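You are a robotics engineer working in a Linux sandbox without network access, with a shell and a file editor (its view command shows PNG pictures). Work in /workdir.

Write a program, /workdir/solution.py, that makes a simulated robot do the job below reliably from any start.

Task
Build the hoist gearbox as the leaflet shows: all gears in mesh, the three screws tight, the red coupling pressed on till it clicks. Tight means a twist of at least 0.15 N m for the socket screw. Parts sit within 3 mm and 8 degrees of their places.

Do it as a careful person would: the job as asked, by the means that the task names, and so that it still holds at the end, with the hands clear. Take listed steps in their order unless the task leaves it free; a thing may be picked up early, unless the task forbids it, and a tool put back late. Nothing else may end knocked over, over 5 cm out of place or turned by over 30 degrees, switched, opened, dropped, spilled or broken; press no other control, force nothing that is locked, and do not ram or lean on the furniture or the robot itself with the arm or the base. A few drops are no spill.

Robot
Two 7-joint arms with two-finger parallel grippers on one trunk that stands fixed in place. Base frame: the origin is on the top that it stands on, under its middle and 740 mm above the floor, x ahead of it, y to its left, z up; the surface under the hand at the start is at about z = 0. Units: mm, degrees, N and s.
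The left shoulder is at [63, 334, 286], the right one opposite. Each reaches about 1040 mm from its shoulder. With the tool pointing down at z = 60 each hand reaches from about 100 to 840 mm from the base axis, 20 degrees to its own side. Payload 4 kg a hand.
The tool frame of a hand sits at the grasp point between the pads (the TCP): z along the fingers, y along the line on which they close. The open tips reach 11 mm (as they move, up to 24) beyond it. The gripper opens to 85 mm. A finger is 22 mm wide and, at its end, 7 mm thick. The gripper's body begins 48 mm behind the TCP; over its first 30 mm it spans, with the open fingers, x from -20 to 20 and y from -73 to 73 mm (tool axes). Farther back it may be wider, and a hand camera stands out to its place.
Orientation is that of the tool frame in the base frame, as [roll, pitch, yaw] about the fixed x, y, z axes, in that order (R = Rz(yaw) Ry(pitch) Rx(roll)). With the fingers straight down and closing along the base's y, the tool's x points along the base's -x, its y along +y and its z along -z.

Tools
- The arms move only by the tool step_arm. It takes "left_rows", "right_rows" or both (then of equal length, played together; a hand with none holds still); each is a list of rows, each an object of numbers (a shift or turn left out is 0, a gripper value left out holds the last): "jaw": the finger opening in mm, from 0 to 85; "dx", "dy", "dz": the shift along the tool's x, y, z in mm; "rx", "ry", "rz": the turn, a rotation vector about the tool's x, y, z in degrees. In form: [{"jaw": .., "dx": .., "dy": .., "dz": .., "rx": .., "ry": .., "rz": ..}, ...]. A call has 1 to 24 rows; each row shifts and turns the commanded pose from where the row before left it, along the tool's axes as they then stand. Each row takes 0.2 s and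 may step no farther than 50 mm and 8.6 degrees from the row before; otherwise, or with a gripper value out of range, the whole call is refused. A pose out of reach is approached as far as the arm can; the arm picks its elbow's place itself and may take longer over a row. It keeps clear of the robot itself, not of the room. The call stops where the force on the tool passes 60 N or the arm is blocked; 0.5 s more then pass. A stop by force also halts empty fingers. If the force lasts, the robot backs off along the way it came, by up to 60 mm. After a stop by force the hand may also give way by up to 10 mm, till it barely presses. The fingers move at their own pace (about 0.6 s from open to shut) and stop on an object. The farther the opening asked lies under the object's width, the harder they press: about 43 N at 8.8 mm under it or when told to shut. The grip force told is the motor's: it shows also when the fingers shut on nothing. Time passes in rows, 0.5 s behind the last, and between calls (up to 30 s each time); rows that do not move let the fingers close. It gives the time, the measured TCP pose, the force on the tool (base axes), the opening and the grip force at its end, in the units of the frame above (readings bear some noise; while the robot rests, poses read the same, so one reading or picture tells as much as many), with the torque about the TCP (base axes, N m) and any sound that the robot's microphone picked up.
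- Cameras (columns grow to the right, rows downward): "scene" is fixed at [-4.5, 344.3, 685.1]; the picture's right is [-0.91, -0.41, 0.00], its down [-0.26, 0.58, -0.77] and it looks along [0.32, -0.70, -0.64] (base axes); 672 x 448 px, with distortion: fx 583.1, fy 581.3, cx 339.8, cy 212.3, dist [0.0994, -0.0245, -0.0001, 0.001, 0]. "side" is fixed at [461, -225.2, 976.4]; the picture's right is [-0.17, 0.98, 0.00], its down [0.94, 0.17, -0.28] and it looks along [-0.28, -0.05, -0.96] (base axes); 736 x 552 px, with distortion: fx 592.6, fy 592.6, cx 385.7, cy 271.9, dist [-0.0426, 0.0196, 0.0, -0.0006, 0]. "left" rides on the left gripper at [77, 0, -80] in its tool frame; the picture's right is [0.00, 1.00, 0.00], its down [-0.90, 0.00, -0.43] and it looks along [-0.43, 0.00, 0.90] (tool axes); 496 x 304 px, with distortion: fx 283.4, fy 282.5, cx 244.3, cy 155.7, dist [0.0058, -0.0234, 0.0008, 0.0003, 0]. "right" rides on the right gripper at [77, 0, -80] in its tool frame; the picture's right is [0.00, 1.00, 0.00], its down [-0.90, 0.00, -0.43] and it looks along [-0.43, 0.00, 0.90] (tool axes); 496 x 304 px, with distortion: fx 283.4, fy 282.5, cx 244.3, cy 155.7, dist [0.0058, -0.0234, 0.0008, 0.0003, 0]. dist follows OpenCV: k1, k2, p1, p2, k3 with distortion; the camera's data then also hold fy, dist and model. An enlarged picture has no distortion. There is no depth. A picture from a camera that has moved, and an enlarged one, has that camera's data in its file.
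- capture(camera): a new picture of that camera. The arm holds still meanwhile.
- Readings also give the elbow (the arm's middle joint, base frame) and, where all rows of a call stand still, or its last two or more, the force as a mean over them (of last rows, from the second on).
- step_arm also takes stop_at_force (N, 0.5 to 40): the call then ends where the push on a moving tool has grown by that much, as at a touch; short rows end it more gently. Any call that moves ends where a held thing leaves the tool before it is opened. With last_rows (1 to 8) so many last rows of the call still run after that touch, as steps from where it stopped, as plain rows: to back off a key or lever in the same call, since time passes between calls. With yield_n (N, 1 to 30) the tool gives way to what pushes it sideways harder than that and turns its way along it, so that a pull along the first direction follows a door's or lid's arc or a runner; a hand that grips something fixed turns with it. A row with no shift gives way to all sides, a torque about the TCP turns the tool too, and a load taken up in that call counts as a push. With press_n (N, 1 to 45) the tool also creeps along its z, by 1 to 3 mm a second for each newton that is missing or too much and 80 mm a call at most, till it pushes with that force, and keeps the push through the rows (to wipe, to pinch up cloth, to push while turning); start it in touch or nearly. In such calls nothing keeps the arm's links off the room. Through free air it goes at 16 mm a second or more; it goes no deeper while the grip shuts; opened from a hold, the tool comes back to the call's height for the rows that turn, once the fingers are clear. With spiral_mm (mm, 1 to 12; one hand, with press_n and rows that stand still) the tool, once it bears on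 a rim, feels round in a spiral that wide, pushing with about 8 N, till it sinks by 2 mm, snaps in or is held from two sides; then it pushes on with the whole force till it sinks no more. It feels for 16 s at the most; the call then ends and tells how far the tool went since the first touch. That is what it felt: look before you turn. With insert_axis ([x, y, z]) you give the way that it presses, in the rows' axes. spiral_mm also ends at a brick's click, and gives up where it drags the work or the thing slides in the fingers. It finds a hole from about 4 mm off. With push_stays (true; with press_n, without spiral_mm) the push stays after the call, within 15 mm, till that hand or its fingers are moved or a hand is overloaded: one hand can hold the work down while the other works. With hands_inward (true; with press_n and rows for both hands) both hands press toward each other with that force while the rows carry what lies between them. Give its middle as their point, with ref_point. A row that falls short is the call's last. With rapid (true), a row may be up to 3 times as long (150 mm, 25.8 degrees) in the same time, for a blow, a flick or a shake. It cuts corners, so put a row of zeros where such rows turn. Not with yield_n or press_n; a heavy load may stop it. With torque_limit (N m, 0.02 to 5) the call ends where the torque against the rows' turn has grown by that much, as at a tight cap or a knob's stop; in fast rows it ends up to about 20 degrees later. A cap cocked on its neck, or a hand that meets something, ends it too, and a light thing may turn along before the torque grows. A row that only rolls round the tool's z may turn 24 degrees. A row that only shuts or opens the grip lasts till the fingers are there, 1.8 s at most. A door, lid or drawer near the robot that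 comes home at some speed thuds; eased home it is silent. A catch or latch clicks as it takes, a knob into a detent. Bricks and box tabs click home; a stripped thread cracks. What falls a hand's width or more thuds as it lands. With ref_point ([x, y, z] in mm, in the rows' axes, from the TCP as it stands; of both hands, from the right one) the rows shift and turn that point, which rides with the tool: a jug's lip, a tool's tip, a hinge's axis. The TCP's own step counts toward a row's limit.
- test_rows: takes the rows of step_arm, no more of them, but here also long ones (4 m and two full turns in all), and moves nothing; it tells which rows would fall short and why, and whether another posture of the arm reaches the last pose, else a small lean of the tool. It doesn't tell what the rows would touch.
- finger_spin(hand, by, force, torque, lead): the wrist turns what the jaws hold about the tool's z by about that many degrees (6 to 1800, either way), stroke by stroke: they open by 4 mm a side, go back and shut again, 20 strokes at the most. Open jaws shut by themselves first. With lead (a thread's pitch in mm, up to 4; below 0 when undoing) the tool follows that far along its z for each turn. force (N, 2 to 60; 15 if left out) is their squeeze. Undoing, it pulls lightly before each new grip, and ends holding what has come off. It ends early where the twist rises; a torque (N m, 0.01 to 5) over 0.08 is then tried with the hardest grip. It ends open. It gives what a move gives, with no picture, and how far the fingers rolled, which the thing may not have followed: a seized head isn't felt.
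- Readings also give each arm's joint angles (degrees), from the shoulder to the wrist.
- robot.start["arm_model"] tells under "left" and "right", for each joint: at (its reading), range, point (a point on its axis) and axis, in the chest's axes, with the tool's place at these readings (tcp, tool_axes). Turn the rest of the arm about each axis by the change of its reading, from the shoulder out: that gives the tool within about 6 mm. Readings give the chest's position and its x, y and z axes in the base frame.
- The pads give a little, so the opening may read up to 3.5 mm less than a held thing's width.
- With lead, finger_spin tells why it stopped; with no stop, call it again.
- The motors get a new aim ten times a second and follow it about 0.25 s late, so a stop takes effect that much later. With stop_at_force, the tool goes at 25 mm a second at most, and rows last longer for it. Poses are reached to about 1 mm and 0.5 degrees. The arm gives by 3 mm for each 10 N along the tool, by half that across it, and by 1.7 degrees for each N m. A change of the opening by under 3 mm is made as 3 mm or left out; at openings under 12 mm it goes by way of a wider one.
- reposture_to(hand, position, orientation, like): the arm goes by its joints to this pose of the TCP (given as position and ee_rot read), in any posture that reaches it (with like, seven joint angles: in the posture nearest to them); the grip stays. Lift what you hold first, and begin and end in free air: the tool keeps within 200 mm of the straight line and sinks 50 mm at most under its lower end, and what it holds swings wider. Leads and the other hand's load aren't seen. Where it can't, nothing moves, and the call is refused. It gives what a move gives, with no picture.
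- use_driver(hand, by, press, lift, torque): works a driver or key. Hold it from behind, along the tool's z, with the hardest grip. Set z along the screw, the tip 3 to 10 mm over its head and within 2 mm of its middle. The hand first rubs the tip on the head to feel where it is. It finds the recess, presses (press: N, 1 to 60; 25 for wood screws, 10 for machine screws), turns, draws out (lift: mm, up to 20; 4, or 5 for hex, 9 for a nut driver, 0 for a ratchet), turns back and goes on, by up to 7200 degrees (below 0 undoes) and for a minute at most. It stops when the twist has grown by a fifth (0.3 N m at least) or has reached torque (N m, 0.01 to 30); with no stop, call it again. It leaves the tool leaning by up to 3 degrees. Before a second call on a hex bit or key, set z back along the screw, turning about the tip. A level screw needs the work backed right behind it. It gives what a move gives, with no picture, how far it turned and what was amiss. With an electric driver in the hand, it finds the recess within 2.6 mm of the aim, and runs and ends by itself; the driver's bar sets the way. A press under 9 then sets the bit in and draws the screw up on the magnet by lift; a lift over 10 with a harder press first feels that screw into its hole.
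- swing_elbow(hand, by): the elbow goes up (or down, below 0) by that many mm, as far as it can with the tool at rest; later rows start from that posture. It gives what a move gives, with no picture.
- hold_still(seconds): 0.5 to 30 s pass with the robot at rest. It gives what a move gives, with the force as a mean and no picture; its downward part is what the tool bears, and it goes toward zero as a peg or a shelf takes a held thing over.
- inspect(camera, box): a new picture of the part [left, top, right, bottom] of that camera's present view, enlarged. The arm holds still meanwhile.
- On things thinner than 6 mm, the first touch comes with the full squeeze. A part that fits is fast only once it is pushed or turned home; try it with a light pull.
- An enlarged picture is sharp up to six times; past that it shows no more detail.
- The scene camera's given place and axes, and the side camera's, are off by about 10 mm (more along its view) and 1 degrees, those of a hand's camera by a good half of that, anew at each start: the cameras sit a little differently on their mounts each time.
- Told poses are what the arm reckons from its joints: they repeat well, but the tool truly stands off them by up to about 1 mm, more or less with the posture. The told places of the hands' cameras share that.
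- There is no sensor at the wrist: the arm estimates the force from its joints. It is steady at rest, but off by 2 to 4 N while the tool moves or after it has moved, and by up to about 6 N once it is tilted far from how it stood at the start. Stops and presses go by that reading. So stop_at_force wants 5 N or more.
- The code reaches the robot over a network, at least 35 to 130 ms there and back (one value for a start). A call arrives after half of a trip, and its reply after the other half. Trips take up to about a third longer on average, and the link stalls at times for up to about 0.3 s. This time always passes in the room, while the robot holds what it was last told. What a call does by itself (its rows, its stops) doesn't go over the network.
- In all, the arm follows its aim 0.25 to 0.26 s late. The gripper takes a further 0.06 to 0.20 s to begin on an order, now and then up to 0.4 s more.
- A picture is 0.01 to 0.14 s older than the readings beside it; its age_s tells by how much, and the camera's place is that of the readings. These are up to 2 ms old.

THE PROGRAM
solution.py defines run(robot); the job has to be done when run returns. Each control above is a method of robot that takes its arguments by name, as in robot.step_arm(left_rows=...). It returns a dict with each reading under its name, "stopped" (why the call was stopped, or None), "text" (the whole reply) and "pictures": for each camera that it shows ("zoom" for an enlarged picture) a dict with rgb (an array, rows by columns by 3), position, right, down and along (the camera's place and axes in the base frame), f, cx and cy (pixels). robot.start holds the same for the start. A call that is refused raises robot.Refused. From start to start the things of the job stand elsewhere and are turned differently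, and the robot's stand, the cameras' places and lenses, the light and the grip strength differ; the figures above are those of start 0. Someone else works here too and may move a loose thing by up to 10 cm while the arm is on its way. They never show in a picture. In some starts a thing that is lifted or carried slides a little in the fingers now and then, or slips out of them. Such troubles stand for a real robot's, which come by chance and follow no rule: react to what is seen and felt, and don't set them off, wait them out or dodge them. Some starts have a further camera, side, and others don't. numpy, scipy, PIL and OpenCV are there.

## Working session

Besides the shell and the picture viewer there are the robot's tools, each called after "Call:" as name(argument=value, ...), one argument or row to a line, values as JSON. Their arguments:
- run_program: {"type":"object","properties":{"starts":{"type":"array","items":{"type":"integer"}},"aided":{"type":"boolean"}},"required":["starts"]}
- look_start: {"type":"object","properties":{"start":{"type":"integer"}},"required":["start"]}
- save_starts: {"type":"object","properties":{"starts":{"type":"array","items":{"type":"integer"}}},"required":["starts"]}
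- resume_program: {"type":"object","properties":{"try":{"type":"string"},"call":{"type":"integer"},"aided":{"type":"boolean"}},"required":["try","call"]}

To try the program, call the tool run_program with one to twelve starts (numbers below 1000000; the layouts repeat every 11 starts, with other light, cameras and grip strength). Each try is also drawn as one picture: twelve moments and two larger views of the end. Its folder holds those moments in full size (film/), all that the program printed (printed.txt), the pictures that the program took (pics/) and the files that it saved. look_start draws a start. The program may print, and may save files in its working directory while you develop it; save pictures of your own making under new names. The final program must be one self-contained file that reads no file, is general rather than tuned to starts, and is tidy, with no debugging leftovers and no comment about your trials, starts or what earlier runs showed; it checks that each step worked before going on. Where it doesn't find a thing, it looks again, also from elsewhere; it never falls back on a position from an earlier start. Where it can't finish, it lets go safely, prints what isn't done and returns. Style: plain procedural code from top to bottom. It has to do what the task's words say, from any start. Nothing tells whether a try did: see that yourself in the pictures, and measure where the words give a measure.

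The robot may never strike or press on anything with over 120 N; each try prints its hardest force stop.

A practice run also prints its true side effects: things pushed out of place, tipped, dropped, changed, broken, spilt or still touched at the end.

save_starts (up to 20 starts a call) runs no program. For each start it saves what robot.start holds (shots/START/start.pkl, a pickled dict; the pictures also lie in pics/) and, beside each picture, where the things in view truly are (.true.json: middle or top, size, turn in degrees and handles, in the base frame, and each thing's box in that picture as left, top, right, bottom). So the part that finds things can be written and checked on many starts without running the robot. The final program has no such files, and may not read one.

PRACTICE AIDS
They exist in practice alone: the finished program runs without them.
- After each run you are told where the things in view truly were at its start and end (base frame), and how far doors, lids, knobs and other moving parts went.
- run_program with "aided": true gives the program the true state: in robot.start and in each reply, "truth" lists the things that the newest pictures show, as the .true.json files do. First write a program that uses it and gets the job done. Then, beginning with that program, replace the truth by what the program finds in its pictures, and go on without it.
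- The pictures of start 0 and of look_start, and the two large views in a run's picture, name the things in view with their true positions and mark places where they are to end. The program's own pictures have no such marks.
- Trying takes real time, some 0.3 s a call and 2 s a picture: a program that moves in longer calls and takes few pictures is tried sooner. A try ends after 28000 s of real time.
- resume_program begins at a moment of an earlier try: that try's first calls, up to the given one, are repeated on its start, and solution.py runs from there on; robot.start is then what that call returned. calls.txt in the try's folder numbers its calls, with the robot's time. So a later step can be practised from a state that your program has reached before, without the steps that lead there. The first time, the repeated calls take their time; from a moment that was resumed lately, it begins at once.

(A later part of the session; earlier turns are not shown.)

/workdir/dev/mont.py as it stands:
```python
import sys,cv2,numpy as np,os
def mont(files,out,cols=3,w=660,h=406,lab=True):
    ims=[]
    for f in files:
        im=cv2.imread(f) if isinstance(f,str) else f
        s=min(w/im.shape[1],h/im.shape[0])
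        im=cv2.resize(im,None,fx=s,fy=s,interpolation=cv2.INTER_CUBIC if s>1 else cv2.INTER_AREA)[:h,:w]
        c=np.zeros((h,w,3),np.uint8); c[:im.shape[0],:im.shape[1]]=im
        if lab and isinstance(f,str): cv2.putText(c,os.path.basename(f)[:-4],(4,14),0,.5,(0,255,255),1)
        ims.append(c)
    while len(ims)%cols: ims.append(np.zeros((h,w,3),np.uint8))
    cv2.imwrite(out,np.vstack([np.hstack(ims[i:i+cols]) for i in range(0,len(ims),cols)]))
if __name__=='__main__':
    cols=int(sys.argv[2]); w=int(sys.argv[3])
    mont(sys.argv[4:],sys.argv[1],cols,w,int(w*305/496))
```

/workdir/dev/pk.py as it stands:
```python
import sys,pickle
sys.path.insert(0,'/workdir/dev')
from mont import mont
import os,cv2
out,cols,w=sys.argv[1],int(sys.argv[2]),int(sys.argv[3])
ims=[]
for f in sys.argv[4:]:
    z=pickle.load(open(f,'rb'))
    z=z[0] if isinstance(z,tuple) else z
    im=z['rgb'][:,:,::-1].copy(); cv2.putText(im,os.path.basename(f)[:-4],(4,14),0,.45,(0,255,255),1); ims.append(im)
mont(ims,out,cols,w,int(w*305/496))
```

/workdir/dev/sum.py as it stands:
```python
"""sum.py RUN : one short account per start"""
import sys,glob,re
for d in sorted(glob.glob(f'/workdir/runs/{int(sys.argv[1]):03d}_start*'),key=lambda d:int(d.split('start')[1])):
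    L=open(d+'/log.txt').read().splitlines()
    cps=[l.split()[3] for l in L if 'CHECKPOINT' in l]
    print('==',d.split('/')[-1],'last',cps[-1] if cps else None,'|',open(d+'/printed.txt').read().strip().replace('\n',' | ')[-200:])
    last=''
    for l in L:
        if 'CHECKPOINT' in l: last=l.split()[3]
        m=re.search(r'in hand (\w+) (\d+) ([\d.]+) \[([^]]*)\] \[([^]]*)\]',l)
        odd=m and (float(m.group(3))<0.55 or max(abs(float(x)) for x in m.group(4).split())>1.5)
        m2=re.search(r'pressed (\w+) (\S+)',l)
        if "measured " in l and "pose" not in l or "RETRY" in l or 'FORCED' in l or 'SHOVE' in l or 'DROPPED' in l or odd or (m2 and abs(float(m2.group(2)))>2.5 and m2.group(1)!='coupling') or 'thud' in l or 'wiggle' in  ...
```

Call:
run_program(
  starts=[60,61,62,63,64,65,66,67,68,69,70,71],
)

```text
start 60: the program ran to its end; ended at 589 s after 434 calls; force stops 3, the hardest at 66 N; side effects: none; picture: runs/042_start60/film.png
truly, at the start (base frame, mm): bronze bush middle [217.0, -247.0, 8.0], turned -73.0 degrees; bronze bush middle [254.0, -261.0, 8.0], turned -115.0 degrees; bronze bush middle [192.0, -202.0, 8.0], turned -95.0 degrees; bronze bush middle [198.0, -395.0, 8.0], turned -95.0 degrees; planet gear middle [59.0, -104.0, 8.0], turned -76.0 degrees; planet gear middle [101.0, -235.0, 8.0], turned -91.0 degrees; planet gear middle [210.0, -333.0, 8.0], turned -65.0 degrees; sun gear shaft middle [91.0, -422.0, 38.0], turned -119.0 degrees; ring gear middle [403.0, -467.0, 9.0], turned -89.0 degrees; gearbox cover middle [384.0, -280.0, 27.0], turned -30.0 degrees; socket screw middle [395.0, -35.0, 22.0], turned -90.0 degrees; socket screw middle [395.0, -75.0, 22.0], turned -90.0 degrees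; socket screw middle [395.0, -115.0, 22.0], turned -90.0 degrees; drive coupling middle [237.0, -497.0, 15.0], turned -65.0 degrees; hex key middle [455.0, -75.0, 13.0], turned -90.0 degrees; leaflet middle [584.0, -215.0, 133.0], turned -90.0 degrees
truly, at the end (base frame, mm): bronze bush middle [217.0, -247.0, 8.0], turned -73.0 degrees; bronze bush middle [254.0, -261.0, 8.0], turned -115.0 degrees; bronze bush middle [192.0, -202.0, 8.0], turned -95.0 degrees; bronze bush middle [198.0, -395.0, 8.0], turned -95.0 degrees; planet gear middle [59.0, -104.0, 8.0], turned -76.0 degrees; planet gear middle [101.0, -235.0, 8.0], turned -91.0 degrees; planet gear middle [210.0, -333.0, 8.0], turned -65.0 degrees; sun gear shaft middle [91.0, -422.0, 38.0], turned -119.0 degrees; ring gear middle [403.0, -467.0, 9.0], turned -89.0 degrees; gearbox cover middle [327.0, -301.0, 27.0], turned -31.0 degrees; socket screw middle [395.0, -35.0, 22.0], turned -90.0 degrees; socket screw middle [395.0, -75.0, 22.0], turned -90.0 degrees; socket screw middle [395.0, -115.0, 22.0], turned -90.0 degrees; drive coupling middle [237.0, -497.0, 15.0], turned -65.0 degrees; leaflet middle [584.0, -215.0, 133.0], turned -90.0 degrees; hex key middle [455.0, -75.0, 13.0], turned -90.0 degrees
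Stopped: it is no longer where it was. Not fitted: bush, ring, planet, sun, cover, screw, coupling
767 166

start 61: the program ran to its end; ended at 1210 s after 573 calls; force stops 0; side effects: none; picture: runs/042_start61/film.png
truly, at the start (base frame, mm): bronze bush middle [220.0, -187.0, 8.0], turned -61.0 degrees; bronze bush middle [212.0, -313.0, 8.0], turned -87.0 degrees; bronze bush middle [217.0, -274.0, 8.0], turned -80.0 degrees; bronze bush middle [157.0, -269.0, 8.0], turned -55.0 degrees; planet gear middle [76.0, -102.0, 8.0], turned -121.0 degrees; planet gear middle [117.0, -191.0, 8.0], turned -41.0 degrees; planet gear middle [182.0, -363.0, 8.0], turned -98.0 degrees; sun gear shaft middle [193.0, -501.0, 38.0], turned -89.0 degrees; ring gear middle [361.0, -486.0, 9.0], turned -90.0 degrees; gearbox cover middle [384.0, -280.0, 27.0], turned -30.0 degrees; socket screw middle [395.0, -35.0, 22.0], turned -90.0 degrees; socket screw middle [395.0, -75.0, 22.0], turned -90.0 degrees; socket screw middle [395.0, -115.0, 22.0], turned -90.0 degrees; drive coupling middle [155.0, -424.0, 15.0], turned -107.0 degrees; hex key middle [455.0, -75.0, 13.0], turned -90.0 degrees; thrust washer middle [420.0, 145.0, 12.0], turned -90.0 degrees
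truly, at the end (base frame, mm): bronze bush middle [255.0, -90.0, 24.0], turned -138.0 degrees; bronze bush middle [238.0, -61.0, 24.0], turned -17.0 degrees; bronze bush middle [289.0, -90.0, 24.0], turned -72.0 degrees; bronze bush middle [238.0, -119.0, 24.0], turned -37.0 degrees; planet gear middle [288.0, -90.0, 24.0], turned -159.0 degrees; planet gear middle [238.0, -60.0, 24.0], turned -40.0 degrees; planet gear middle [238.0, -119.0, 24.0], turned -41.0 degrees; sun gear shaft middle [255.0, -90.0, 54.0], turned 21.0 degrees; ring gear middle [256.0, -90.0, 25.0], turned -5.0 degrees; gearbox cover middle [244.0, -90.0, 43.0], turned -90.0 degrees; socket screw middle [296.0, -18.0, 28.0], turned -84.0 degrees; socket screw middle [172.0, -90.0, 28.0], turned 14.0 degrees; socket screw middle [297.0, -162.0, 28.0], turned 163.0 degrees; drive coupling middle [255.0, -90.0, 91.0], turned 0.0 degrees; leaflet middle [584.0, -215.0, 133.0], turned -90.0 degrees; hex key middle [455.0, -75.0, 13.0], turned -90.0 degrees
The gearbox is built.
1507 62

start 62: the program ran to its end; ended at 1311 s after 668 calls; force stops 0; side effects: none; picture: runs/042_start62/film.png
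truly, at the start (base frame, mm): bronze bush middle [175.0, -223.0, 8.0], turned -116.0 degrees; bronze bush middle [251.0, -205.0, 8.0], turned -97.0 degrees; bronze bush middle [247.0, -307.0, 8.0], turned -115.0 degrees; bronze bush middle [280.0, -409.0, 8.0], turned -111.0 degrees; planet gear middle [111.0, -146.0, 8.0], turned -67.0 degrees; planet gear middle [187.0, -302.0, 8.0], turned -44.0 degrees; planet gear middle [171.0, -409.0, 8.0], turned -54.0 degrees; sun gear shaft middle [81.0, -452.0, 38.0], turned -71.0 degrees; ring gear middle [402.0, -449.0, 9.0], turned -88.0 degrees; gearbox cover middle [384.0, -280.0, 27.0], turned -30.0 degrees; socket screw middle [395.0, -35.0, 22.0], turned -90.0 degrees; socket screw middle [395.0, -75.0, 22.0], turned -90.0 degrees; socket screw middle [395.0, -115.0, 22.0], turned -90.0 degrees; drive coupling middle [238.0, -455.0, 15.0], turned -119.0 degrees; hex key middle [455.0, -75.0, 13.0], turned -90.0 degrees; thrust washer middle [420.0, 145.0, 12.0], turned -90.0 degrees
truly, at the end (base frame, mm): bronze bush middle [238.0, -119.0, 24.0], turned -106.0 degrees; bronze bush middle [289.0, -90.0, 24.0], turned -85.0 degrees; bronze bush middle [238.0, -61.0, 24.0], turned -58.0 degrees; bronze bush middle [255.0, -90.0, 24.0], turned -51.0 degrees; planet gear middle [289.0, -90.0, 25.0], turned -85.0 degrees; planet gear middle [238.0, -119.0, 24.0], turned -14.0 degrees; planet gear middle [239.0, -60.0, 24.0], turned 34.0 degrees; ring gear middle [255.0, -90.0, 25.0], turned -14.0 degrees; gearbox cover middle [244.0, -90.0, 43.0], turned -90.0 degrees; socket screw middle [296.0, -18.0, 28.0], turned -112.0 degrees; socket screw middle [172.0, -90.0, 28.0], turned 25.0 degrees; socket screw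 middle [297.0, -162.0, 28.0], turned 160.0 degrees; drive coupling middle [255.0, -89.0, 91.0], turned 1.0 degrees; leaflet middle [584.0, -215.0, 133.0], turned -90.0 degrees; hex key middle [455.0, -75.0, 13.0], turned -90.0 degrees; brake disc middle [390.0, 530.0, 10.0], turned -70.0 degrees
The gearbox is built.
1641 64

start 63: the program ran to its end; ended at 1583 s after 838 calls; force stops 0; side effects: none; picture: runs/042_start63/film.png
truly, at the start (base frame, mm): bronze bush middle [347.0, -148.0, 8.0], turned -74.0 degrees; bronze bush middle [261.0, -264.0, 8.0], turned -118.0 degrees; bronze bush middle [166.0, -335.0, 8.0], turned -62.0 degrees; bronze bush middle [230.0, -303.0, 8.0], turned -108.0 degrees; planet gear middle [106.0, -127.0, 8.0], turned -97.0 degrees; planet gear middle [70.0, -235.0, 8.0], turned -65.0 degrees; planet gear middle [165.0, -266.0, 8.0], turned -57.0 degrees; sun gear shaft middle [201.0, -507.0, 38.0], turned -101.0 degrees; ring gear middle [360.0, -459.0, 9.0], turned -89.0 degrees; gearbox cover middle [384.0, -280.0, 27.0], turned -30.0 degrees; socket screw middle [395.0, -35.0, 22.0], turned -90.0 degrees; socket screw middle [395.0, -75.0, 22.0], turned -90.0 degrees; socket screw middle [395.0, -115.0, 22.0], turned -90.0 degrees; drive coupling middle [208.0, -438.0, 15.0], turned -87.0 degrees; leaflet middle [588.0, -230.0, 133.0], turned -90.0 degrees; hex key middle [455.0, -75.0, 13.0], turned -90.0 degrees
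truly, at the end (base frame, mm): bronze bush middle [255.0, -90.0, 24.0], turned -66.0 degrees; bronze bush middle [289.0, -90.0, 24.0], turned -90.0 degrees; bronze bush middle [238.0, -119.0, 24.0], turned 16.0 degrees; bronze bush middle [238.0, -61.0, 24.0], turned -55.0 degrees; planet gear middle [289.0, -90.0, 24.0], turned -136.0 degrees; planet gear middle [238.0, -120.0, 24.0], turned -112.0 degrees; planet gear middle [238.0, -61.0, 24.0], turned -40.0 degrees; sun gear shaft middle [255.0, -90.0, 54.0], turned -39.0 degrees; ring gear middle [255.0, -89.0, 25.0], turned -14.0 degrees; gearbox cover middle [243.0, -90.0, 43.0], turned -90.0 degrees; socket screw middle [297.0, -18.0, 28.0], turned -109.0 degrees; socket screw middle [172.0, -90.0, 28.0], turned 8.0 degrees; socket screw middle [297.0, -162.0, 28.0], turned 129.0 degrees; drive coupling middle [255.0, -90.0, 91.0], turned 1.0 degrees; leaflet middle [588.0, -230.0, 133.0], turned -90.0 degrees; hex key middle [455.0, -75.0, 13.0], turned -90.0 degrees
The gearbox is built.
1977 164

start 64: the program ran to its end; ended at 1185 s after 600 calls; force stops 0; side effects: none; picture: runs/042_start64/film.png
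truly, at the start (base frame, mm): bronze bush middle [260.0, -233.0, 8.0], turned -93.0 degrees; bronze bush middle [207.0, -280.0, 8.0], turned -85.0 degrees; bronze bush middle [259.0, -332.0, 8.0], turned -60.0 degrees; bronze bush middle [259.0, -412.0, 8.0], turned -93.0 degrees; planet gear middle [129.0, -220.0, 8.0], turned -85.0 degrees; planet gear middle [201.0, -204.0, 8.0], turned -84.0 degrees; planet gear middle [178.0, -330.0, 8.0], turned -76.0 degrees; sun gear shaft middle [92.0, -451.0, 38.0], turned -113.0 degrees; ring gear middle [363.0, -491.0, 9.0], turned -90.0 degrees; gearbox cover middle [384.0, -280.0, 27.0], turned -30.0 degrees; socket screw middle [395.0, -35.0, 22.0], turned -90.0 degrees; socket screw middle [395.0, -75.0, 22.0], turned -90.0 degrees; socket screw middle [395.0, -115.0, 22.0], turned -90.0 degrees; drive coupling middle [204.0, -419.0, 15.0], turned -58.0 degrees; leaflet middle [584.0, -215.0, 133.0], turned -90.0 degrees; soldering iron lead middle [831.0, -59.0, 174.0]
truly, at the end (base frame, mm): bronze bush middle [255.0, -90.0, 24.0], turned -82.0 degrees; bronze bush middle [238.0, -119.0, 24.0], turned -56.0 degrees; bronze bush middle [238.0, -61.0, 24.0], turned 20.0 degrees; bronze bush middle [289.0, -90.0, 24.0], turned -33.0 degrees; planet gear middle [238.0, -60.0, 24.0], turned -88.0 degrees; planet gear middle [289.0, -90.0, 24.0], turned -88.0 degrees; planet gear middle [238.0, -119.0, 24.0], turned -17.0 degrees; sun gear shaft middle [255.0, -90.0, 54.0], turned 19.0 degrees; ring gear middle [255.0, -89.0, 25.0], turned -6.0 degrees; gearbox cover middle [243.0, -89.0, 43.0], turned -90.0 degrees; socket screw middle [296.0, -18.0, 28.0], turned -115.0 degrees; socket screw middle [172.0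, -90.0, 28.0], turned 30.0 degrees; socket screw middle [297.0, -162.0, 28.0], turned 160.0 degrees; drive coupling middle [255.0, -89.0, 91.0], turned 2.0 degrees; leaflet middle [584.0, -215.0, 133.0], turned -90.0 degrees; hex key middle [455.0, -75.0, 13.0], turned -90.0 degrees
The gearbox is built.
1488 49

start 65: the program ran to its end; ended at 1258 s after 613 calls; force stops 0; side effects: none; picture: runs/042_start65/film.png
truly, at the start (base frame, mm): bronze bush middle [262.0, -236.0, 8.0], turned -71.0 degrees; bronze bush middle [235.0, -284.0, 8.0], turned -80.0 degrees; bronze bush middle [260.0, -327.0, 8.0], turned -88.0 degrees; bronze bush middle [220.0, -380.0, 8.0], turned -100.0 degrees; planet gear middle [208.0, -218.0, 8.0], turned -73.0 degrees; planet gear middle [131.0, -242.0, 8.0], turned -57.0 degrees; planet gear middle [174.0, -323.0, 8.0], turned -59.0 degrees; sun gear shaft middle [109.0, -415.0, 38.0], turned -123.0 degrees; ring gear middle [360.0, -448.0, 9.0], turned -91.0 degrees; gearbox cover middle [384.0, -280.0, 27.0], turned -30.0 degrees; socket screw middle [395.0, -35.0, 22.0], turned -90.0 degrees; socket screw middle [395.0, -75.0, 22.0], turned -90.0 degrees; socket screw middle [395.0, -115.0, 22.0], turned -90.0 degrees; drive coupling middle [245.0, -471.0, 15.0], turned -54.0 degrees; hex key middle [455.0, -75.0, 13.0], turned -90.0 degrees; thrust washer middle [420.0, 145.0, 12.0], turned -90.0 degrees
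truly, at the end (base frame, mm): bronze bush middle [255.0, -90.0, 24.0], turned -13.0 degrees; bronze bush middle [238.0, -61.0, 24.0], turned 30.0 degrees; bronze bush middle [289.0, -90.0, 24.0], turned -58.0 degrees; bronze bush middle [238.0, -119.0, 24.0], turned -40.0 degrees; planet gear middle [290.0, -90.0, 24.0], turned -63.0 degrees; planet gear middle [238.0, -119.0, 24.0], turned -64.0 degrees; planet gear middle [239.0, -60.0, 24.0], turned -15.0 degrees; sun gear shaft middle [255.0, -90.0, 54.0], turned -12.0 degrees; ring gear middle [255.0, -90.0, 25.0], turned -14.0 degrees; gearbox cover middle [243.0, -90.0, 43.0], turned -90.0 degrees; socket screw middle [296.0, -18.0, 28.0], turned -113.0 degrees; socket screw middle [172.0, -90.0, 28.0], turned 23.0 degrees; socket screw middle [297.0, -162.0, 28.0], turned 159.0 degrees; drive coupling middle [255.0, -90.0, 91.0], turned -1.0 degrees; leaflet middle [584.0, -195.0, 133.0], turned -90.0 degrees; hex key middle [455.0, -75.0, 13.0], turned -90.0 degrees
The gearbox is built.
1586 50

start 66: the program ran to its end; ended at 1337 s after 651 calls; force stops 0; side effects: none; picture: runs/042_start66/film.png
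truly, at the start (base frame, mm): bronze bush middle [171.0, -205.0, 8.0], turned -59.0 degrees; bronze bush middle [225.0, -207.0, 8.0], turned -126.0 degrees; bronze bush middle [214.0, -304.0, 8.0], turned -116.0 degrees; bronze bush middle [222.0, -260.0, 8.0], turned -102.0 degrees; planet gear middle [136.0, -145.0, 8.0], turned -75.0 degrees; planet gear middle [135.0, -263.0, 8.0], turned -94.0 degrees; planet gear middle [179.0, -367.0, 8.0], turned -65.0 degrees; sun gear shaft middle [210.0, -486.0, 38.0], turned -81.0 degrees; ring gear middle [371.0, -463.0, 9.0], turned -82.0 degrees; gearbox cover middle [384.0, -280.0, 27.0], turned -30.0 degrees; socket screw middle [395.0, -35.0, 22.0], turned -90.0 degrees; socket screw middle [395.0, -75.0, 22.0], turned -90.0 degrees; socket screw middle [395.0, -115.0, 22.0], turned -90.0 degrees; drive coupling middle [266.0, -501.0, 15.0], turned -87.0 degrees; leaflet middle [584.0, -215.0, 133.0], turned -90.0 degrees; hex key middle [455.0, -75.0, 13.0], turned -90.0 degrees
truly, at the end (base frame, mm): bronze bush middle [289.0, -90.0, 24.0], turned -105.0 degrees; bronze bush middle [255.0, -90.0, 24.0], turned -106.0 degrees; bronze bush middle [238.0, -61.0, 24.0], turned -76.0 degrees; bronze bush middle [238.0, -119.0, 24.0], turned -59.0 degrees; planet gear middle [289.0, -91.0, 24.0], turned -89.0 degrees; planet gear middle [238.0, -119.0, 24.0], turned -87.0 degrees; planet gear middle [239.0, -61.0, 24.0], turned 7.0 degrees; sun gear shaft middle [255.0, -90.0, 54.0], turned 19.0 degrees; ring gear middle [256.0, -90.0, 25.0], turned -6.0 degrees; gearbox cover middle [243.0, -90.0, 43.0], turned -90.0 degrees; socket screw middle [296.0, -18.0, 28.0], turned -110.0 degrees; socket screw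 middle [172.0, -90.0, 28.0], turned 27.0 degrees; socket screw middle [297.0, -162.0, 28.0], turned 157.0 degrees; drive coupling middle [255.0, -90.0, 91.0], turned 0.0 degrees; leaflet middle [584.0, -215.0, 133.0], turned -90.0 degrees; hex key middle [455.0, -75.0, 13.0], turned -90.0 degrees
The gearbox is built.
1891 66

start 67: the program ran to its end; ended at 1319 s after 645 calls; force stops 1, the hardest at 60 N; side effects: none; picture: runs/042_start67/film.png
truly, at the start (base frame, mm): bronze bush middle [334.0, -156.0, 8.0], turned -100.0 degrees; bronze bush middle [215.0, -190.0, 8.0], turned -82.0 degrees; bronze bush middle [132.0, -347.0, 8.0], turned -104.0 degrees; bronze bush middle [252.0, -342.0, 8.0], turned -84.0 degrees; planet gear middle [159.0, -160.0, 8.0], turned -67.0 degrees; planet gear middle [216.0, -269.0, 8.0], turned -93.0 degrees; planet gear middle [112.0, -250.0, 8.0], turned -92.0 degrees; sun gear shaft middle [188.0, -477.0, 38.0], turned -126.0 degrees; ring gear middle [383.0, -460.0, 9.0], turned -93.0 degrees; gearbox cover middle [384.0, -280.0, 27.0], turned -30.0 degrees; socket screw middle [395.0, -35.0, 22.0], turned -90.0 degrees; socket screw middle [395.0, -75.0, 22.0], turned -90.0 degrees; socket screw middle [395.0, -115.0, 22.0], turned -90.0 degrees; drive coupling middle [267.0, -500.0, 15.0], turned -84.0 degrees; hex key middle [455.0, -75.0, 13.0], turned -90.0 degrees; thrust washer middle [420.0, 145.0, 12.0], turned -90.0 degrees
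truly, at the end (base frame, mm): bronze bush middle [255.0, -90.0, 24.0], turned -109.0 degrees; bronze bush middle [289.0, -90.0, 24.0], turned -72.0 degrees; bronze bush middle [238.0, -61.0, 24.0], turned -5.0 degrees; planet gear middle [289.0, -91.0, 24.0], turned -87.0 degrees; planet gear middle [238.0, -60.0, 24.0], turned -40.0 degrees; planet gear middle [238.0, -119.0, 24.0], turned -88.0 degrees; sun gear shaft middle [255.0, -90.0, 54.0], turned -42.0 degrees; ring gear middle [256.0, -89.0, 25.0], turned -14.0 degrees; gearbox cover middle [244.0, -90.0, 43.0], turned -90.0 degrees; socket screw middle [297.0, -162.0, 28.0], turned 132.0 degrees; socket screw middle [297.0, -18.0, 28.0], turned -105.0 degrees; socket screw middle [172.0, -90.0, 28.0], turned 43.0 degrees; drive coupling middle [255.0, -89.0, 91.0], turned 120.0 degrees; leaflet middle [584.0, -215.0, 133.0], turned -90.0 degrees; hex key middle [455.0, -75.0, 13.0], turned -90.0 degrees; brake disc middle [390.0, 530.0, 10.0], turned -70.0 degrees
The gearbox is built.
1731 172

start 68: the program ran to its end; ended at 1435 s after 735 calls; force stops 0; side effects: none; picture: runs/042_start68/film.png
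truly, at the start (base frame, mm): bronze bush middle [252.0, -228.0, 8.0], turned -101.0 degrees; bronze bush middle [144.0, -215.0, 8.0], turned -67.0 degrees; bronze bush middle [233.0, -333.0, 8.0], turned -88.0 degrees; bronze bush middle [231.0, -376.0, 8.0], turned -120.0 degrees; planet gear middle [77.0, -105.0, 8.0], turned -89.0 degrees; planet gear middle [199.0, -222.0, 8.0], turned -66.0 degrees; planet gear middle [181.0, -320.0, 8.0], turned -72.0 degrees; sun gear shaft middle [125.0, -476.0, 38.0], turned -109.0 degrees; ring gear middle [377.0, -463.0, 9.0], turned -103.0 degrees; gearbox cover middle [384.0, -280.0, 27.0], turned -30.0 degrees; socket screw middle [395.0, -35.0, 22.0], turned -90.0 degrees; socket screw middle [395.0, -75.0, 22.0], turned -90.0 degrees; socket screw middle [395.0, -115.0, 22.0], turned -90.0 degrees; drive coupling middle [232.0, -488.0, 15.0], turned -81.0 degrees; hex key middle [455.0, -75.0, 13.0], turned -90.0 degrees; leaflet middle [586.0, -206.0, 133.0], turned -89.0 degrees
truly, at the end (base frame, mm): bronze bush middle [255.0, -90.0, 24.0], turned -92.0 degrees; bronze bush middle [238.0, -119.0, 24.0], turned -18.0 degrees; bronze bush middle [238.0, -60.0, 24.0], turned -28.0 degrees; bronze bush middle [289.0, -90.0, 24.0], turned -63.0 degrees; planet gear middle [289.0, -90.0, 24.0], turned -87.0 degrees; planet gear middle [238.0, -60.0, 24.0], turned -39.0 degrees; planet gear middle [238.0, -119.0, 24.0], turned -39.0 degrees; sun gear shaft middle [255.0, -89.0, 54.0], turned -13.0 degrees; ring gear middle [256.0, -90.0, 25.0], turned 3.0 degrees; gearbox cover middle [243.0, -89.0, 43.0], turned -90.0 degrees; socket screw middle [297.0, -18.0, 28.0], turned -87.0 degrees; socket screw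 middle [172.0, -90.0, 28.0], turned 29.0 degrees; socket screw middle [297.0, -162.0, 28.0], turned 160.0 degrees; drive coupling middle [255.0, -89.0, 91.0], turned 0.0 degrees; leaflet middle [586.0, -206.0, 133.0], turned -89.0 degrees; hex key middle [455.0, -75.0, 13.0], turned -90.0 degrees
The gearbox is built.
1780 107

start 69: the program ran to its end; ended at 1160 s after 578 calls; force stops 0; side effects: none; picture: runs/042_start69/film.png
truly, at the start (base frame, mm): bronze bush middle [174.0, -243.0, 8.0], turned -89.0 degrees; bronze bush middle [212.0, -237.0, 8.0], turned -118.0 degrees; bronze bush middle [209.0, -318.0, 8.0], turned -92.0 degrees; bronze bush middle [258.0, -355.0, 8.0], turned -75.0 degrees; planet gear middle [106.0, -130.0, 8.0], turned -117.0 degrees; planet gear middle [125.0, -206.0, 8.0], turned -84.0 degrees; planet gear middle [144.0, -302.0, 8.0], turned -91.0 degrees; sun gear shaft middle [69.0, -458.0, 38.0], turned -94.0 degrees; ring gear middle [401.0, -485.0, 9.0], turned -94.0 degrees; gearbox cover middle [384.0, -280.0, 27.0], turned -30.0 degrees; socket screw middle [395.0, -35.0, 22.0], turned -90.0 degrees; socket screw middle [395.0, -75.0, 22.0], turned -90.0 degrees; socket screw middle [395.0, -115.0, 22.0], turned -90.0 degrees; drive coupling middle [275.0, -441.0, 15.0], turned -73.0 degrees; leaflet middle [584.0, -215.0, 133.0], turned -90.0 degrees; soldering iron lead middle [831.0, -59.0, 174.0]
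truly, at the end (base frame, mm): bronze bush middle [238.0, -119.0, 24.0], turned -78.0 degrees; bronze bush middle [289.0, -90.0, 24.0], turned -105.0 degrees; bronze bush middle [238.0, -61.0, 24.0], turned -11.0 degrees; bronze bush middle [255.0, -90.0, 24.0], turned -25.0 degrees; planet gear middle [289.0, -90.0, 24.0], turned -159.0 degrees; planet gear middle [238.0, -60.0, 24.0], turned -87.0 degrees; planet gear middle [238.0, -119.0, 24.0], turned -85.0 degrees; sun gear shaft middle [255.0, -90.0, 54.0], turned 47.0 degrees; ring gear middle [256.0, -90.0, 25.0], turned -14.0 degrees; gearbox cover middle [243.0, -89.0, 43.0], turned -90.0 degrees; socket screw middle [296.0, -18.0, 28.0], turned -110.0 degrees; socket screw middle [172.0, -90.0, 28.0], turned 26.0 degrees; socket screw middle [297.0, -162.0, 28.0], turned 160.0 degrees; drive coupling middle [255.0, -89.0, 91.0], turned 0.0 degrees; leaflet middle [584.0, -215.0, 133.0], turned -90.0 degrees; hex key middle [455.0, -75.0, 13.0], turned -90.0 degrees
The gearbox is built.
1457 48

start 70: the program ran to its end; ended at 1420 s after 682 calls; force stops 0; side effects: none; picture: runs/042_start70/film.png
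truly, at the start (base frame, mm): bronze bush middle [182.0, -167.0, 8.0], turned -115.0 degrees; bronze bush middle [158.0, -299.0, 8.0], turned -71.0 degrees; bronze bush middle [252.0, -332.0, 8.0], turned -69.0 degrees; bronze bush middle [259.0, -395.0, 8.0], turned -102.0 degrees; planet gear middle [83.0, -121.0, 8.0], turned -54.0 degrees; planet gear middle [212.0, -243.0, 8.0], turned -83.0 degrees; planet gear middle [204.0, -389.0, 8.0], turned -62.0 degrees; sun gear shaft middle [207.0, -499.0, 38.0], turned -78.0 degrees; ring gear middle [386.0, -459.0, 9.0], turned -94.0 degrees; gearbox cover middle [384.0, -280.0, 27.0], turned -30.0 degrees; socket screw middle [395.0, -35.0, 22.0], turned -90.0 degrees; socket screw middle [395.0, -75.0, 22.0], turned -90.0 degrees; socket screw middle [395.0, -115.0, 22.0], turned -90.0 degrees; drive coupling middle [150.0, -469.0, 15.0], turned -119.0 degrees; leaflet middle [584.0, -215.0, 133.0], turned -90.0 degrees; hex key middle [455.0, -75.0, 13.0], turned -90.0 degrees
truly, at the end (base frame, mm): bronze bush middle [289.0, -90.0, 24.0], turned -45.0 degrees; bronze bush middle [238.0, -119.0, 24.0], turned -41.0 degrees; bronze bush middle [238.0, -60.0, 24.0], turned 45.0 degrees; bronze bush middle [255.0, -90.0, 24.0], turned -19.0 degrees; planet gear middle [289.0, -90.0, 24.0], turned -87.0 degrees; planet gear middle [238.0, -60.0, 24.0], turned -64.0 degrees; planet gear middle [238.0, -119.0, 24.0], turned 8.0 degrees; sun gear shaft middle [255.0, -90.0, 54.0], turned 16.0 degrees; ring gear middle [256.0, -90.0, 25.0], turned -14.0 degrees; gearbox cover middle [261.0, -79.0, 43.0], turned 150.0 degrees; socket screw middle [296.0, -18.0, 28.0], turned -90.0 degrees; socket screw middle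 [172.0, -90.0, 28.0], turned 24.0 degrees; socket screw middle [297.0, -162.0, 28.0], turned 159.0 degrees; drive coupling middle [255.0, -90.0, 90.0], turned 0.0 degrees; leaflet middle [584.0, -215.0, 133.0], turned -90.0 degrees; hex key middle [455.0, -75.0, 13.0], turned -90.0 degrees
The gearbox is built.
1876 147

start 71: the program ran to its end; ended at 2119 s after 869 calls; force stops 0; side effects: none; picture: runs/042_start71/film.png
truly, at the start (base frame, mm): bronze bush middle [217.0, -247.0, 8.0], turned -73.0 degrees; bronze bush middle [254.0, -261.0, 8.0], turned -115.0 degrees; bronze bush middle [192.0, -202.0, 8.0], turned -95.0 degrees; bronze bush middle [198.0, -395.0, 8.0], turned -95.0 degrees; planet gear middle [59.0, -104.0, 8.0], turned -76.0 degrees; planet gear middle [101.0, -235.0, 8.0], turned -91.0 degrees; planet gear middle [210.0, -333.0, 8.0], turned -65.0 degrees; sun gear shaft middle [91.0, -422.0, 38.0], turned -119.0 degrees; ring gear middle [403.0, -467.0, 9.0], turned -89.0 degrees; gearbox cover middle [384.0, -280.0, 27.0], turned -30.0 degrees; socket screw middle [395.0, -35.0, 22.0], turned -90.0 degrees; socket screw middle [395.0, -75.0, 22.0], turned -90.0 degrees; socket screw middle [395.0, -115.0, 22.0], turned -90.0 degrees; drive coupling middle [237.0, -497.0, 15.0], turned -65.0 degrees; hex key middle [455.0, -75.0, 13.0], turned -90.0 degrees; leaflet middle [584.0, -215.0, 133.0], turned -90.0 degrees
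truly, at the end (base frame, mm): bronze bush middle [238.0, -61.0, 24.0], turned -35.0 degrees; bronze bush middle [255.0, -90.0, 24.0], turned -97.0 degrees; bronze bush middle [289.0, -90.0, 24.0], turned -96.0 degrees; bronze bush middle [238.0, -119.0, 24.0], turned -16.0 degrees; planet gear middle [289.0, -90.0, 24.0], turned -111.0 degrees; planet gear middle [238.0, -119.0, 24.0], turned -111.0 degrees; planet gear middle [238.0, -61.0, 24.0], turned -15.0 degrees; sun gear shaft middle [255.0, -90.0, 54.0], turned -12.0 degrees; ring gear middle [256.0, -90.0, 25.0], turned -14.0 degrees; gearbox cover middle [243.0, -90.0, 43.0], turned -90.0 degrees; socket screw middle [297.0, -18.0, 28.0], turned -91.0 degrees; socket screw middle [172.0, -90.0, 28.0], turned 28.0 degrees; socket screw middle [296.0, -162.0, 28.0], turned 157.0 degrees; drive coupling middle [255.0, -90.0, 91.0], turned -2.0 degrees; leaflet middle [584.0, -215.0, 133.0], turned -90.0 degrees; hex key middle [455.0, -75.0, 13.0], turned -90.0 degrees
solution.py:712: RuntimeWarning: divide by zero encountered in scalar divide
  return np.log(np.stack([red / green, green / blue, green / np.median(view['rgb'][..., 1])], -1))
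The gearbox is built.
2792 583
```

```bash
cd /workdir; cut -c1-230 runs/042_start60/log.txt | grep -v "examine screw" | head -90
```

```text
[6 t14] examine housing 1 0.21 [ 420.69 -452.51    2.2 ] -26.65 False
[7 t14] examine housing 2 0.22 [ 393.32 -453.05  -33.06] 23.79 True
[10 t23] examine housing 4 0.78 [249.85 -90.54 -11.77] -0.58 True
[27 t53] calibrated 8 [  2.95  -2.01 -13.12   0.06  -0.07  -0.84] [254.86 -90.21   0.  ] 0.22 0.18
[30 t54] examine sun 14 0.17 [ 347.39 -192.17   -0.01] -30.30 True
[32 t54] examine bush 16 0.94 [ 191.75 -202.39   -0.01] -0.00 True
[33 t54] examine bush 17 0.93 [ 217.12 -247.71   -0.  ] 0.00 True
[37 t62] examine planet 19 0.94 [  99.84 -235.03   -0.15] 4.85 True
[38 t62] examine coupling 20 0.70 [ 236.28 -496.1    -0.05] 55.21 True
[39 t62] examine sun 21 0.87 [  90.42 -422.46   -0.14] 1.43 True
[40 t62] examine bush 22 0.82 [ 197.03 -394.56    0.05] 0.00 True
[43 t68] examine planet 24 1.00 [ 209.76 -333.49   -0.29] 7.36 True
[44 t68] examine bush 25 0.92 [ 253.75 -261.4    -0.03] -0.00 True
[47 t72] examine planet 27 1.00 [  58.87 -104.41   -0.33] -3.78 True
[65 t100] examine cover 34 0.84 [ 390.71 -270.47   -0.36] 0.14 True
[68 t105] examine ring 36 1.00 [ 402.83 -467.17   -0.44] 1.27 True
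[68 t105] CHECKPOINT survey call 68
[71 t110] examine bush 37 0.81 [ 253.57 -261.62    0.17] -0.00 False
   #73 stops so far: 1, the hardest at 65 N | stopped in row 4 (right hand): the force on the tool passed its limit at 65 N (the readings are from after the stop); the commanded pose is now the measured one
   #74 stops so far: 1, the hardest at 65 N
   #75 stops so far: 2, the hardest at 66 N | stopped in row 4 (right hand): the force on the tool passed its limit at 66 N (the readings are from after the stop); the commanded pose is now the measured one
   #76 stops so far: 3, the hardest at 66 N | stopped in row 5 (right hand): the force on the tool passed its limit at 62 N (the readings are from after the stop); the commanded pose is now the measured one
   #78 stops so far: 3, the hardest at 66 N
[78 t119] RETRY the fingers met something
   #79 stops so far: 3, the hardest at 66 N
   #80 stops so far: 3, the hardest at 66 N
   #81 stops so far: 3, the hardest at 66 N
[83 t123] examine planet 39 1.00 [ 210.02 -333.76   -0.21] 7.37 True
[84 t123] examine planet 40 1.00 [ 100.67 -235.25   -0.31] 4.84 True
[85 t123] examine planet 41 1.00 [  58.72 -104.57   -0.28] -3.65 True
[86 t123] examine coupling 42 0.61 [ 237.03 -497.27   -0.07] -62.63 True
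[87 t123] examine sun 43 0.21 [ 291.86 -220.41    0.02] -15.99 True
[88 t123] examine sun 44 0.90 [  91.41 -423.07   -0.19] 1.53 True
[90 t123] examine bush 46 0.91 [ 253.95 -261.6     0.02] 0.00 True
[91 t123] examine bush 47 0.90 [ 216.37 -247.54    0.05] -0.00 True
[92 t123] examine bush 48 0.84 [ 197.88 -395.41   -0.01] -0.00 True
[93 t123] examine bush 49 0.85 [ 191.02 -202.22    0.  ] -0.00 True
   #94 stops so far: 3, the hardest at 66 N
   #96 stops so far: 3, the hardest at 66 N
[98 t134] examine cover 52 0.81 [ 332.16 -291.53    0.28] -0.45 True
   #99 stops so far: 3, the hardest at 66 N
   #101 stops so far: 3, the hardest at 66 N
   #104 stops so far: 3, the hardest at 66 N
   #105 stops so far: 3, the hardest at 66 N
   #106 stops so far: 3, the hardest at 66 N
   #111 stops so far: 3, the hardest at 66 N
   #112 stops so far: 3, the hardest at 66 N
   #113 stops so far: 3, the hardest at 66 N
   #115 stops so far: 3, the hardest at 66 N
[117 t165] examine ring 62 1.00 [ 402.92 -467.21   -0.41] 1.28 True
   #118 stops so far: 3, the hardest at 66 N
[119 t168] identify cover 63 [ 332.16 -291.53   27.38] [('cover', 0.86, 1), ('cover', 0.52, 8), ('cover', 0.43, 14), ('cover', 0.42, 12)]
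   #120 stops so far: 3, the hardest at 66 N
[121 t202] measured cover 64 0.89 [ 332.61 -291.5    -0.44] -0.38 0.00
   #122 stops so far: 3, the hardest at 66 N
   #123 stops so far: 3, the hardest at 66 N
[124 t216] examine bush 65 0.48 [ 253.56 -261.38    0.13] -0.00 False
[124 t216] RETRY it is no longer where it was
   #125 stops so far: 3, the hardest at 66 N
   #126 stops so far: 3, the hardest at 66 N
   #127 stops so far: 3, the hardest at 66 N
[129 t221] examine planet 67 1.00 [ 210.13 -333.78   -0.18] 7.35 True
[130 t221] examine planet 68 1.00 [ 100.78 -235.31   -0.31] 4.81 True
[131 t221] examine planet 69 0.99 [  58.71 -104.56   -0.31] -3.76 True
[132 t221] examine coupling 70 0.63 [ 237.12 -497.39   -0.01] -62.66 True
[133 t221] examine sun 71 0.20 [ 291.9  -218.97   -0.02] -13.54 True
[134 t221] examine sun 72 0.23 [ 229.77 -315.6    -0.04] 2.83 True
[136 t221] examine bush 74 0.90 [ 254.03 -261.59    0.01] -0.00 True
[137 t221] examine bush 75 0.89 [ 216.49 -247.55    0.05] 0.00 True
[138 t221] examine bush 76 0.85 [ 197.96 -395.49    0.01] -0.00 True
[139 t221] examine bush 77 0.87 [ 191.11 -202.23   -0.01] 0.00 True
   #140 stops so far: 3, the hardest at 66 N
[142 t228] examine sun 79 0.86 [  90.52 -422.56   -0.19] 1.70 True
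   #143 stops so far: 3, the hardest at 66 N
[145 t232] examine cover 81 0.81 [ 332.35 -291.55    0.18] -0.49 True
   #146 stops so far: 3, the hardest at 66 N
   #148 stops so far: 3, the hardest at 66 N
   #151 stops so far: 3, the hardest at 66 N
   #152 stops so far: 3, the hardest at 66 N
   #153 stops so far: 3, the hardest at 66 N
   #154 stops so far: 3, the hardest at 66 N
   #159 stops so far: 3, the hardest at 66 N
   #160 stops so far: 3, the hardest at 66 N
   #161 stops so far: 3, the hardest at 66 N
   #162 stops so far: 3, the hardest at 66 N
   #164 stops so far: 3, the hardest at 66 N
[166 t265] examine ring 91 1.00 [ 402.94 -467.13   -0.42] 1.27 True
   #167 stops so far: 3, the hardest at 66 N
   #168 stops so far: 3, the hardest at 66 N
[169 t270] examine bush 92 0.49 [ 253.36 -261.42    0.09] -0.00 False
```

View /workdir/runs/042_start60/film.png

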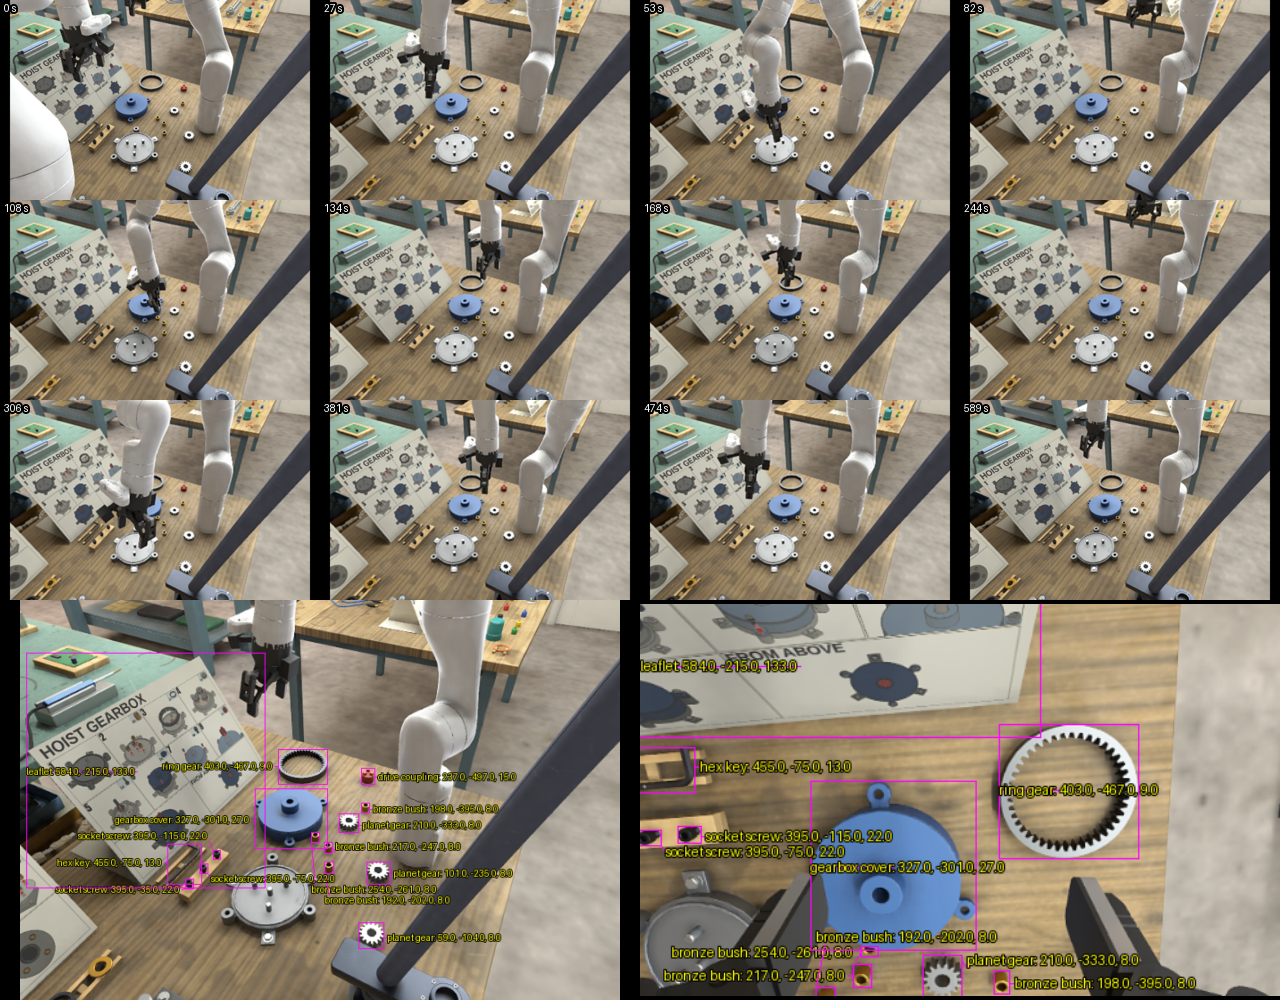

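```bash
cd /workdir && python3 dev/pk.py v/m.png 3 330 runs/042_start60/v037.pkl runs/042_start60/v065.pkl runs/042_start60/v092.pkl; python3 dev/sum.py 42 | grep -v "stops so far: [0-9], the hardest at [0-9]* N$" | awk '/start60/{skip=1} /start61/{skip=0} !skip' | cut -c1-190
```

```text
== 042_start61 last coupling1 | The gearbox is built. | 1507 62
     screw1 [412 t754] in hand screw 87 0.64 [2.66 0.28 0.  ] [-0.02  0.02 -0.  ]
     screw1 [412 t754] RETRY it has slid in the fingers
     screw1 [433 t802] measured screw 94 0.88 [394.65 -75.23  10.05] 0.34 0.00
== 042_start62 last coupling1 | The gearbox is built. | 1641 64
     ring1 [232 t360] pressed planet 13.04
     ring1 [237 t367] pressed planet 12.24
     ring1 [243 t375] pressed planet 10.44
     ring1 [249 t383] pressed planet 9.94
     ring1 [251 t384] RETRY it does not go home
     ring1 [264 t406] RETRY something is in the way
     ring1 [279 t431] pressed planet 9.14
     ring1 [284 t438] pressed planet 9.34
     ring1 [290 t446] pressed planet 7.54
     ring1 [298 t457] pressed planet 6.34
     ring1 [300 t458] RETRY it does not go home
     ring1 [313 t482] RETRY something is in the way
     ring1 [329 t510] pressed planet 3.94
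     ring1 [334 t517] pressed planet 3.74
     ring1 [340 t525] pressed planet 2.54
== 042_start63 last coupling1 | The gearbox is built. | 1977 164
     bush2 [133 t200] RETRY it slipped out of the fingers
     bush2 [133 t200] DROPPED bush [ 294.9 -110.3   95.3]
     drop199.8 [176 t260] measured bush 73 0.95 [ 318.91 -138.29    0.12] 0.98 0.00
     drop199.8 [184 t274] RETRY it slipped out of the fingers
     drop199.8 [184 t274] DROPPED bush [ 336.8 -146.9   98.9]
     drop273.8 [235 t353] measured bush~0 105 0.72 [ 361.9  -121.88   -0.06] 35.72 0.00
     drop273.8 [244 t379] RETRY the fingers met something
     drop273.8 [288 t448] measured bush~0 133 0.80 [ 361.97 -122.38    0.1 ] 35.44 0.00
     planet2 [476 t766] in hand planet 158 0.95 [2.41 0.1  0.35] [0.07 0.09 0.05]
     planet2 [476 t766] RETRY it has slid in the fingers
     planet2 [516 t819] measured planet 177 1.06 [ 316.41 -416.28   -0.15] 0.14 0.00
     planet3 [548 t869] RETRY it slipped out of the fingers
     planet3 [548 t869] DROPPED sun [ 209.6 -502.   116.3]
     drop868.7 [574 t919] measured sun 197 0.89 [ 198.88 -506.03   -0.08] -16.16 0.00
== 042_start64 last coupling1 | The gearbox is built. | 1488 49
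     planet1 [272 t411] pressed planet 13.44
== 042_start65 last coupling1 | The gearbox is built. | 1586 50
== 042_start66 last coupling1 | The gearbox is built. | 1891 66
     bush1 [94 t148] RETRY it is no longer where it was
     bush1 [137 t215] measured bush 65 0.86 [ 155.21 -308.05   -0.  ] 1.34 0.00
     planet1 [312 t506] pressed planet 10.74
== 042_start67 last coupling1 | The gearbox is built. | 1731 172
     cover1 [357 t548] RETRY it slipped out of the fingers
     cover1 [357 t548] DROPPED screw [326.9 -16.8  98.7]
     drop547.9 [371 t579] measured screw 91 0.86 [357.56 -27.69   0.1 ] 2.68 0.00
     screw3 [569 t1126] in hand coupling 108 0.39 [0.51 0.63 0.03] [-0.15  0.03 -2.31]
     screw3 [569 t1126] RETRY it has slid in the fingers
     screw3 [571 t1131] RETRY it slipped out of the fingers
     screw3 [571 t1131] DROPPED coupling [ 314.5 -413.3   99.3]
     drop1131.4 [599 t1234] measured coupling~0 122 0.66 [ 296.84 -361.2    -0.12] 147.26 0.00
== 042_start68 last coupling1 | The gearbox is built. | 1780 107
     bush4 [198 t300] in hand ring 57 0.52 [-0.06  0.32  0.14] [ 0.02 -0.1  -0.15]
     bush4 [198 t300] RETRY it has slid in the fingers
     bush4 [251 t389] measured ring 79 1.05 [ 376.79 -463.75   -0.93] -3.04 0.00
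     bush4 [258 t405] RETRY it slipped out of the fingers
     bush4 [258 t405] DROPPED ring [ 346.8 -471.8   96. ]
     drop404.9 [301 t474] measured ring 102 1.06 [ 368.   -495.28   -0.9 ] -4.56 0.00
     ring1 [342 t546] in hand planet 108 0.62 [3.82 0.75 0.21] [-0.01  0.09  0.31]
     ring1 [342 t546] RETRY it has slid in the fingers
     ring1 [387 t623] measured planet 128 1.06 [ 322.69 -401.21   -0.09] 5.57 0.00
== 042_start69 last coupling1 | The gearbox is built. | 1457 48
== 042_start70 last coupling1 | The gearbox is built. | 1876 147
     bush2 [148 t226] RETRY it slipped out of the fingers
     bush2 [148 t226] DROPPED bush [ 329.9 -325.9   95.3]
     drop226.2 [191 t291] measured bush 78 0.91 [ 285.21 -407.67    0.16] 0.95 0.00
     sun1 [422 t671] wiggle 1.00 [256.25 -89.48  22.07] [-0.8, 2.1, 1.3]
     sun1 [424 t676] wiggle 1.50 [255.65 -89.48  21.67] [-0.9, 2.5, 5.4]
     sun1 [426 t681] wiggle 2.00 [255.65 -88.87  21.27] [-1.5, 2.7, 5.4]
     sun1 [428 t686] wiggle 3.00 [255.95 -89.08  20.68] [-0.4, 2.5, 2.3]
     sun1 [429 t687] RETRY it does not go in
     sun1 [467 t783] measured cover 124 0.82 [ 390.02 -269.85    0.48] 6.21 0.00
== 042_start71 last coupling1 | 712: RuntimeWarning: divide by zero encountered in scalar divide |   return np.log(np.stack([red / green, green / blue, green / np.median(view['rgb'][..., 1])
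      [75 t139] measured sun 43 0.85 [  91.48 -422.82   -0.01] 1.70 0.00
     ring1 [216 t357] RETRY it is no longer where it was
     ring1 [259 t441] RETRY the hand did not get to its place (None)
     ring1 [323 t640] measured sun~0 120 0.34 [290.66 -24.37  22.7 ] -44.22 14.21
     ring1 [331 t683] measured sun~0 122 0.33 [313.62 -49.58  49.41] -78.78 10.06
     ring1 [344 t760] measured sun 125 0.84 [  91.69 -422.36   -0.08] 1.43 0.00
     ring1 [346 t768] RETRY it is no longer where it was
     ring1 [410 t970] measured sun~0 156 0.35 [234.87 -20.7    2.41] 9.17 15.78
     ring1 [414 t1009] measured sun~0 158 0.28 [246.39 -76.01  57.79] 121.66 44.92
     ring1 [418 t1045] measured sun~0 160 0.34 [260.54  -6.21  34.7 ] -157.36 13.85
     ring1 [422 t1083] measured sun 162 0.85 [  91.28 -421.7    -0.05] 1.46 0.00
     ring1 [445 t1130] in hand planet 165 0.91 [-2.01  0.52 -0.09] [ 0.07 -0.15 -0.34]
     ring1 [445 t1130] RETRY it has slid in the fingers
     ring1 [499 t1216] measured planet 191 1.04 [ 315.13 -413.4     0.12] -9.79 0.00
     ring1 [507 t1289] measured sun 195 0.86 [  91.18 -421.89   -0.01] 1.69 0.00
```

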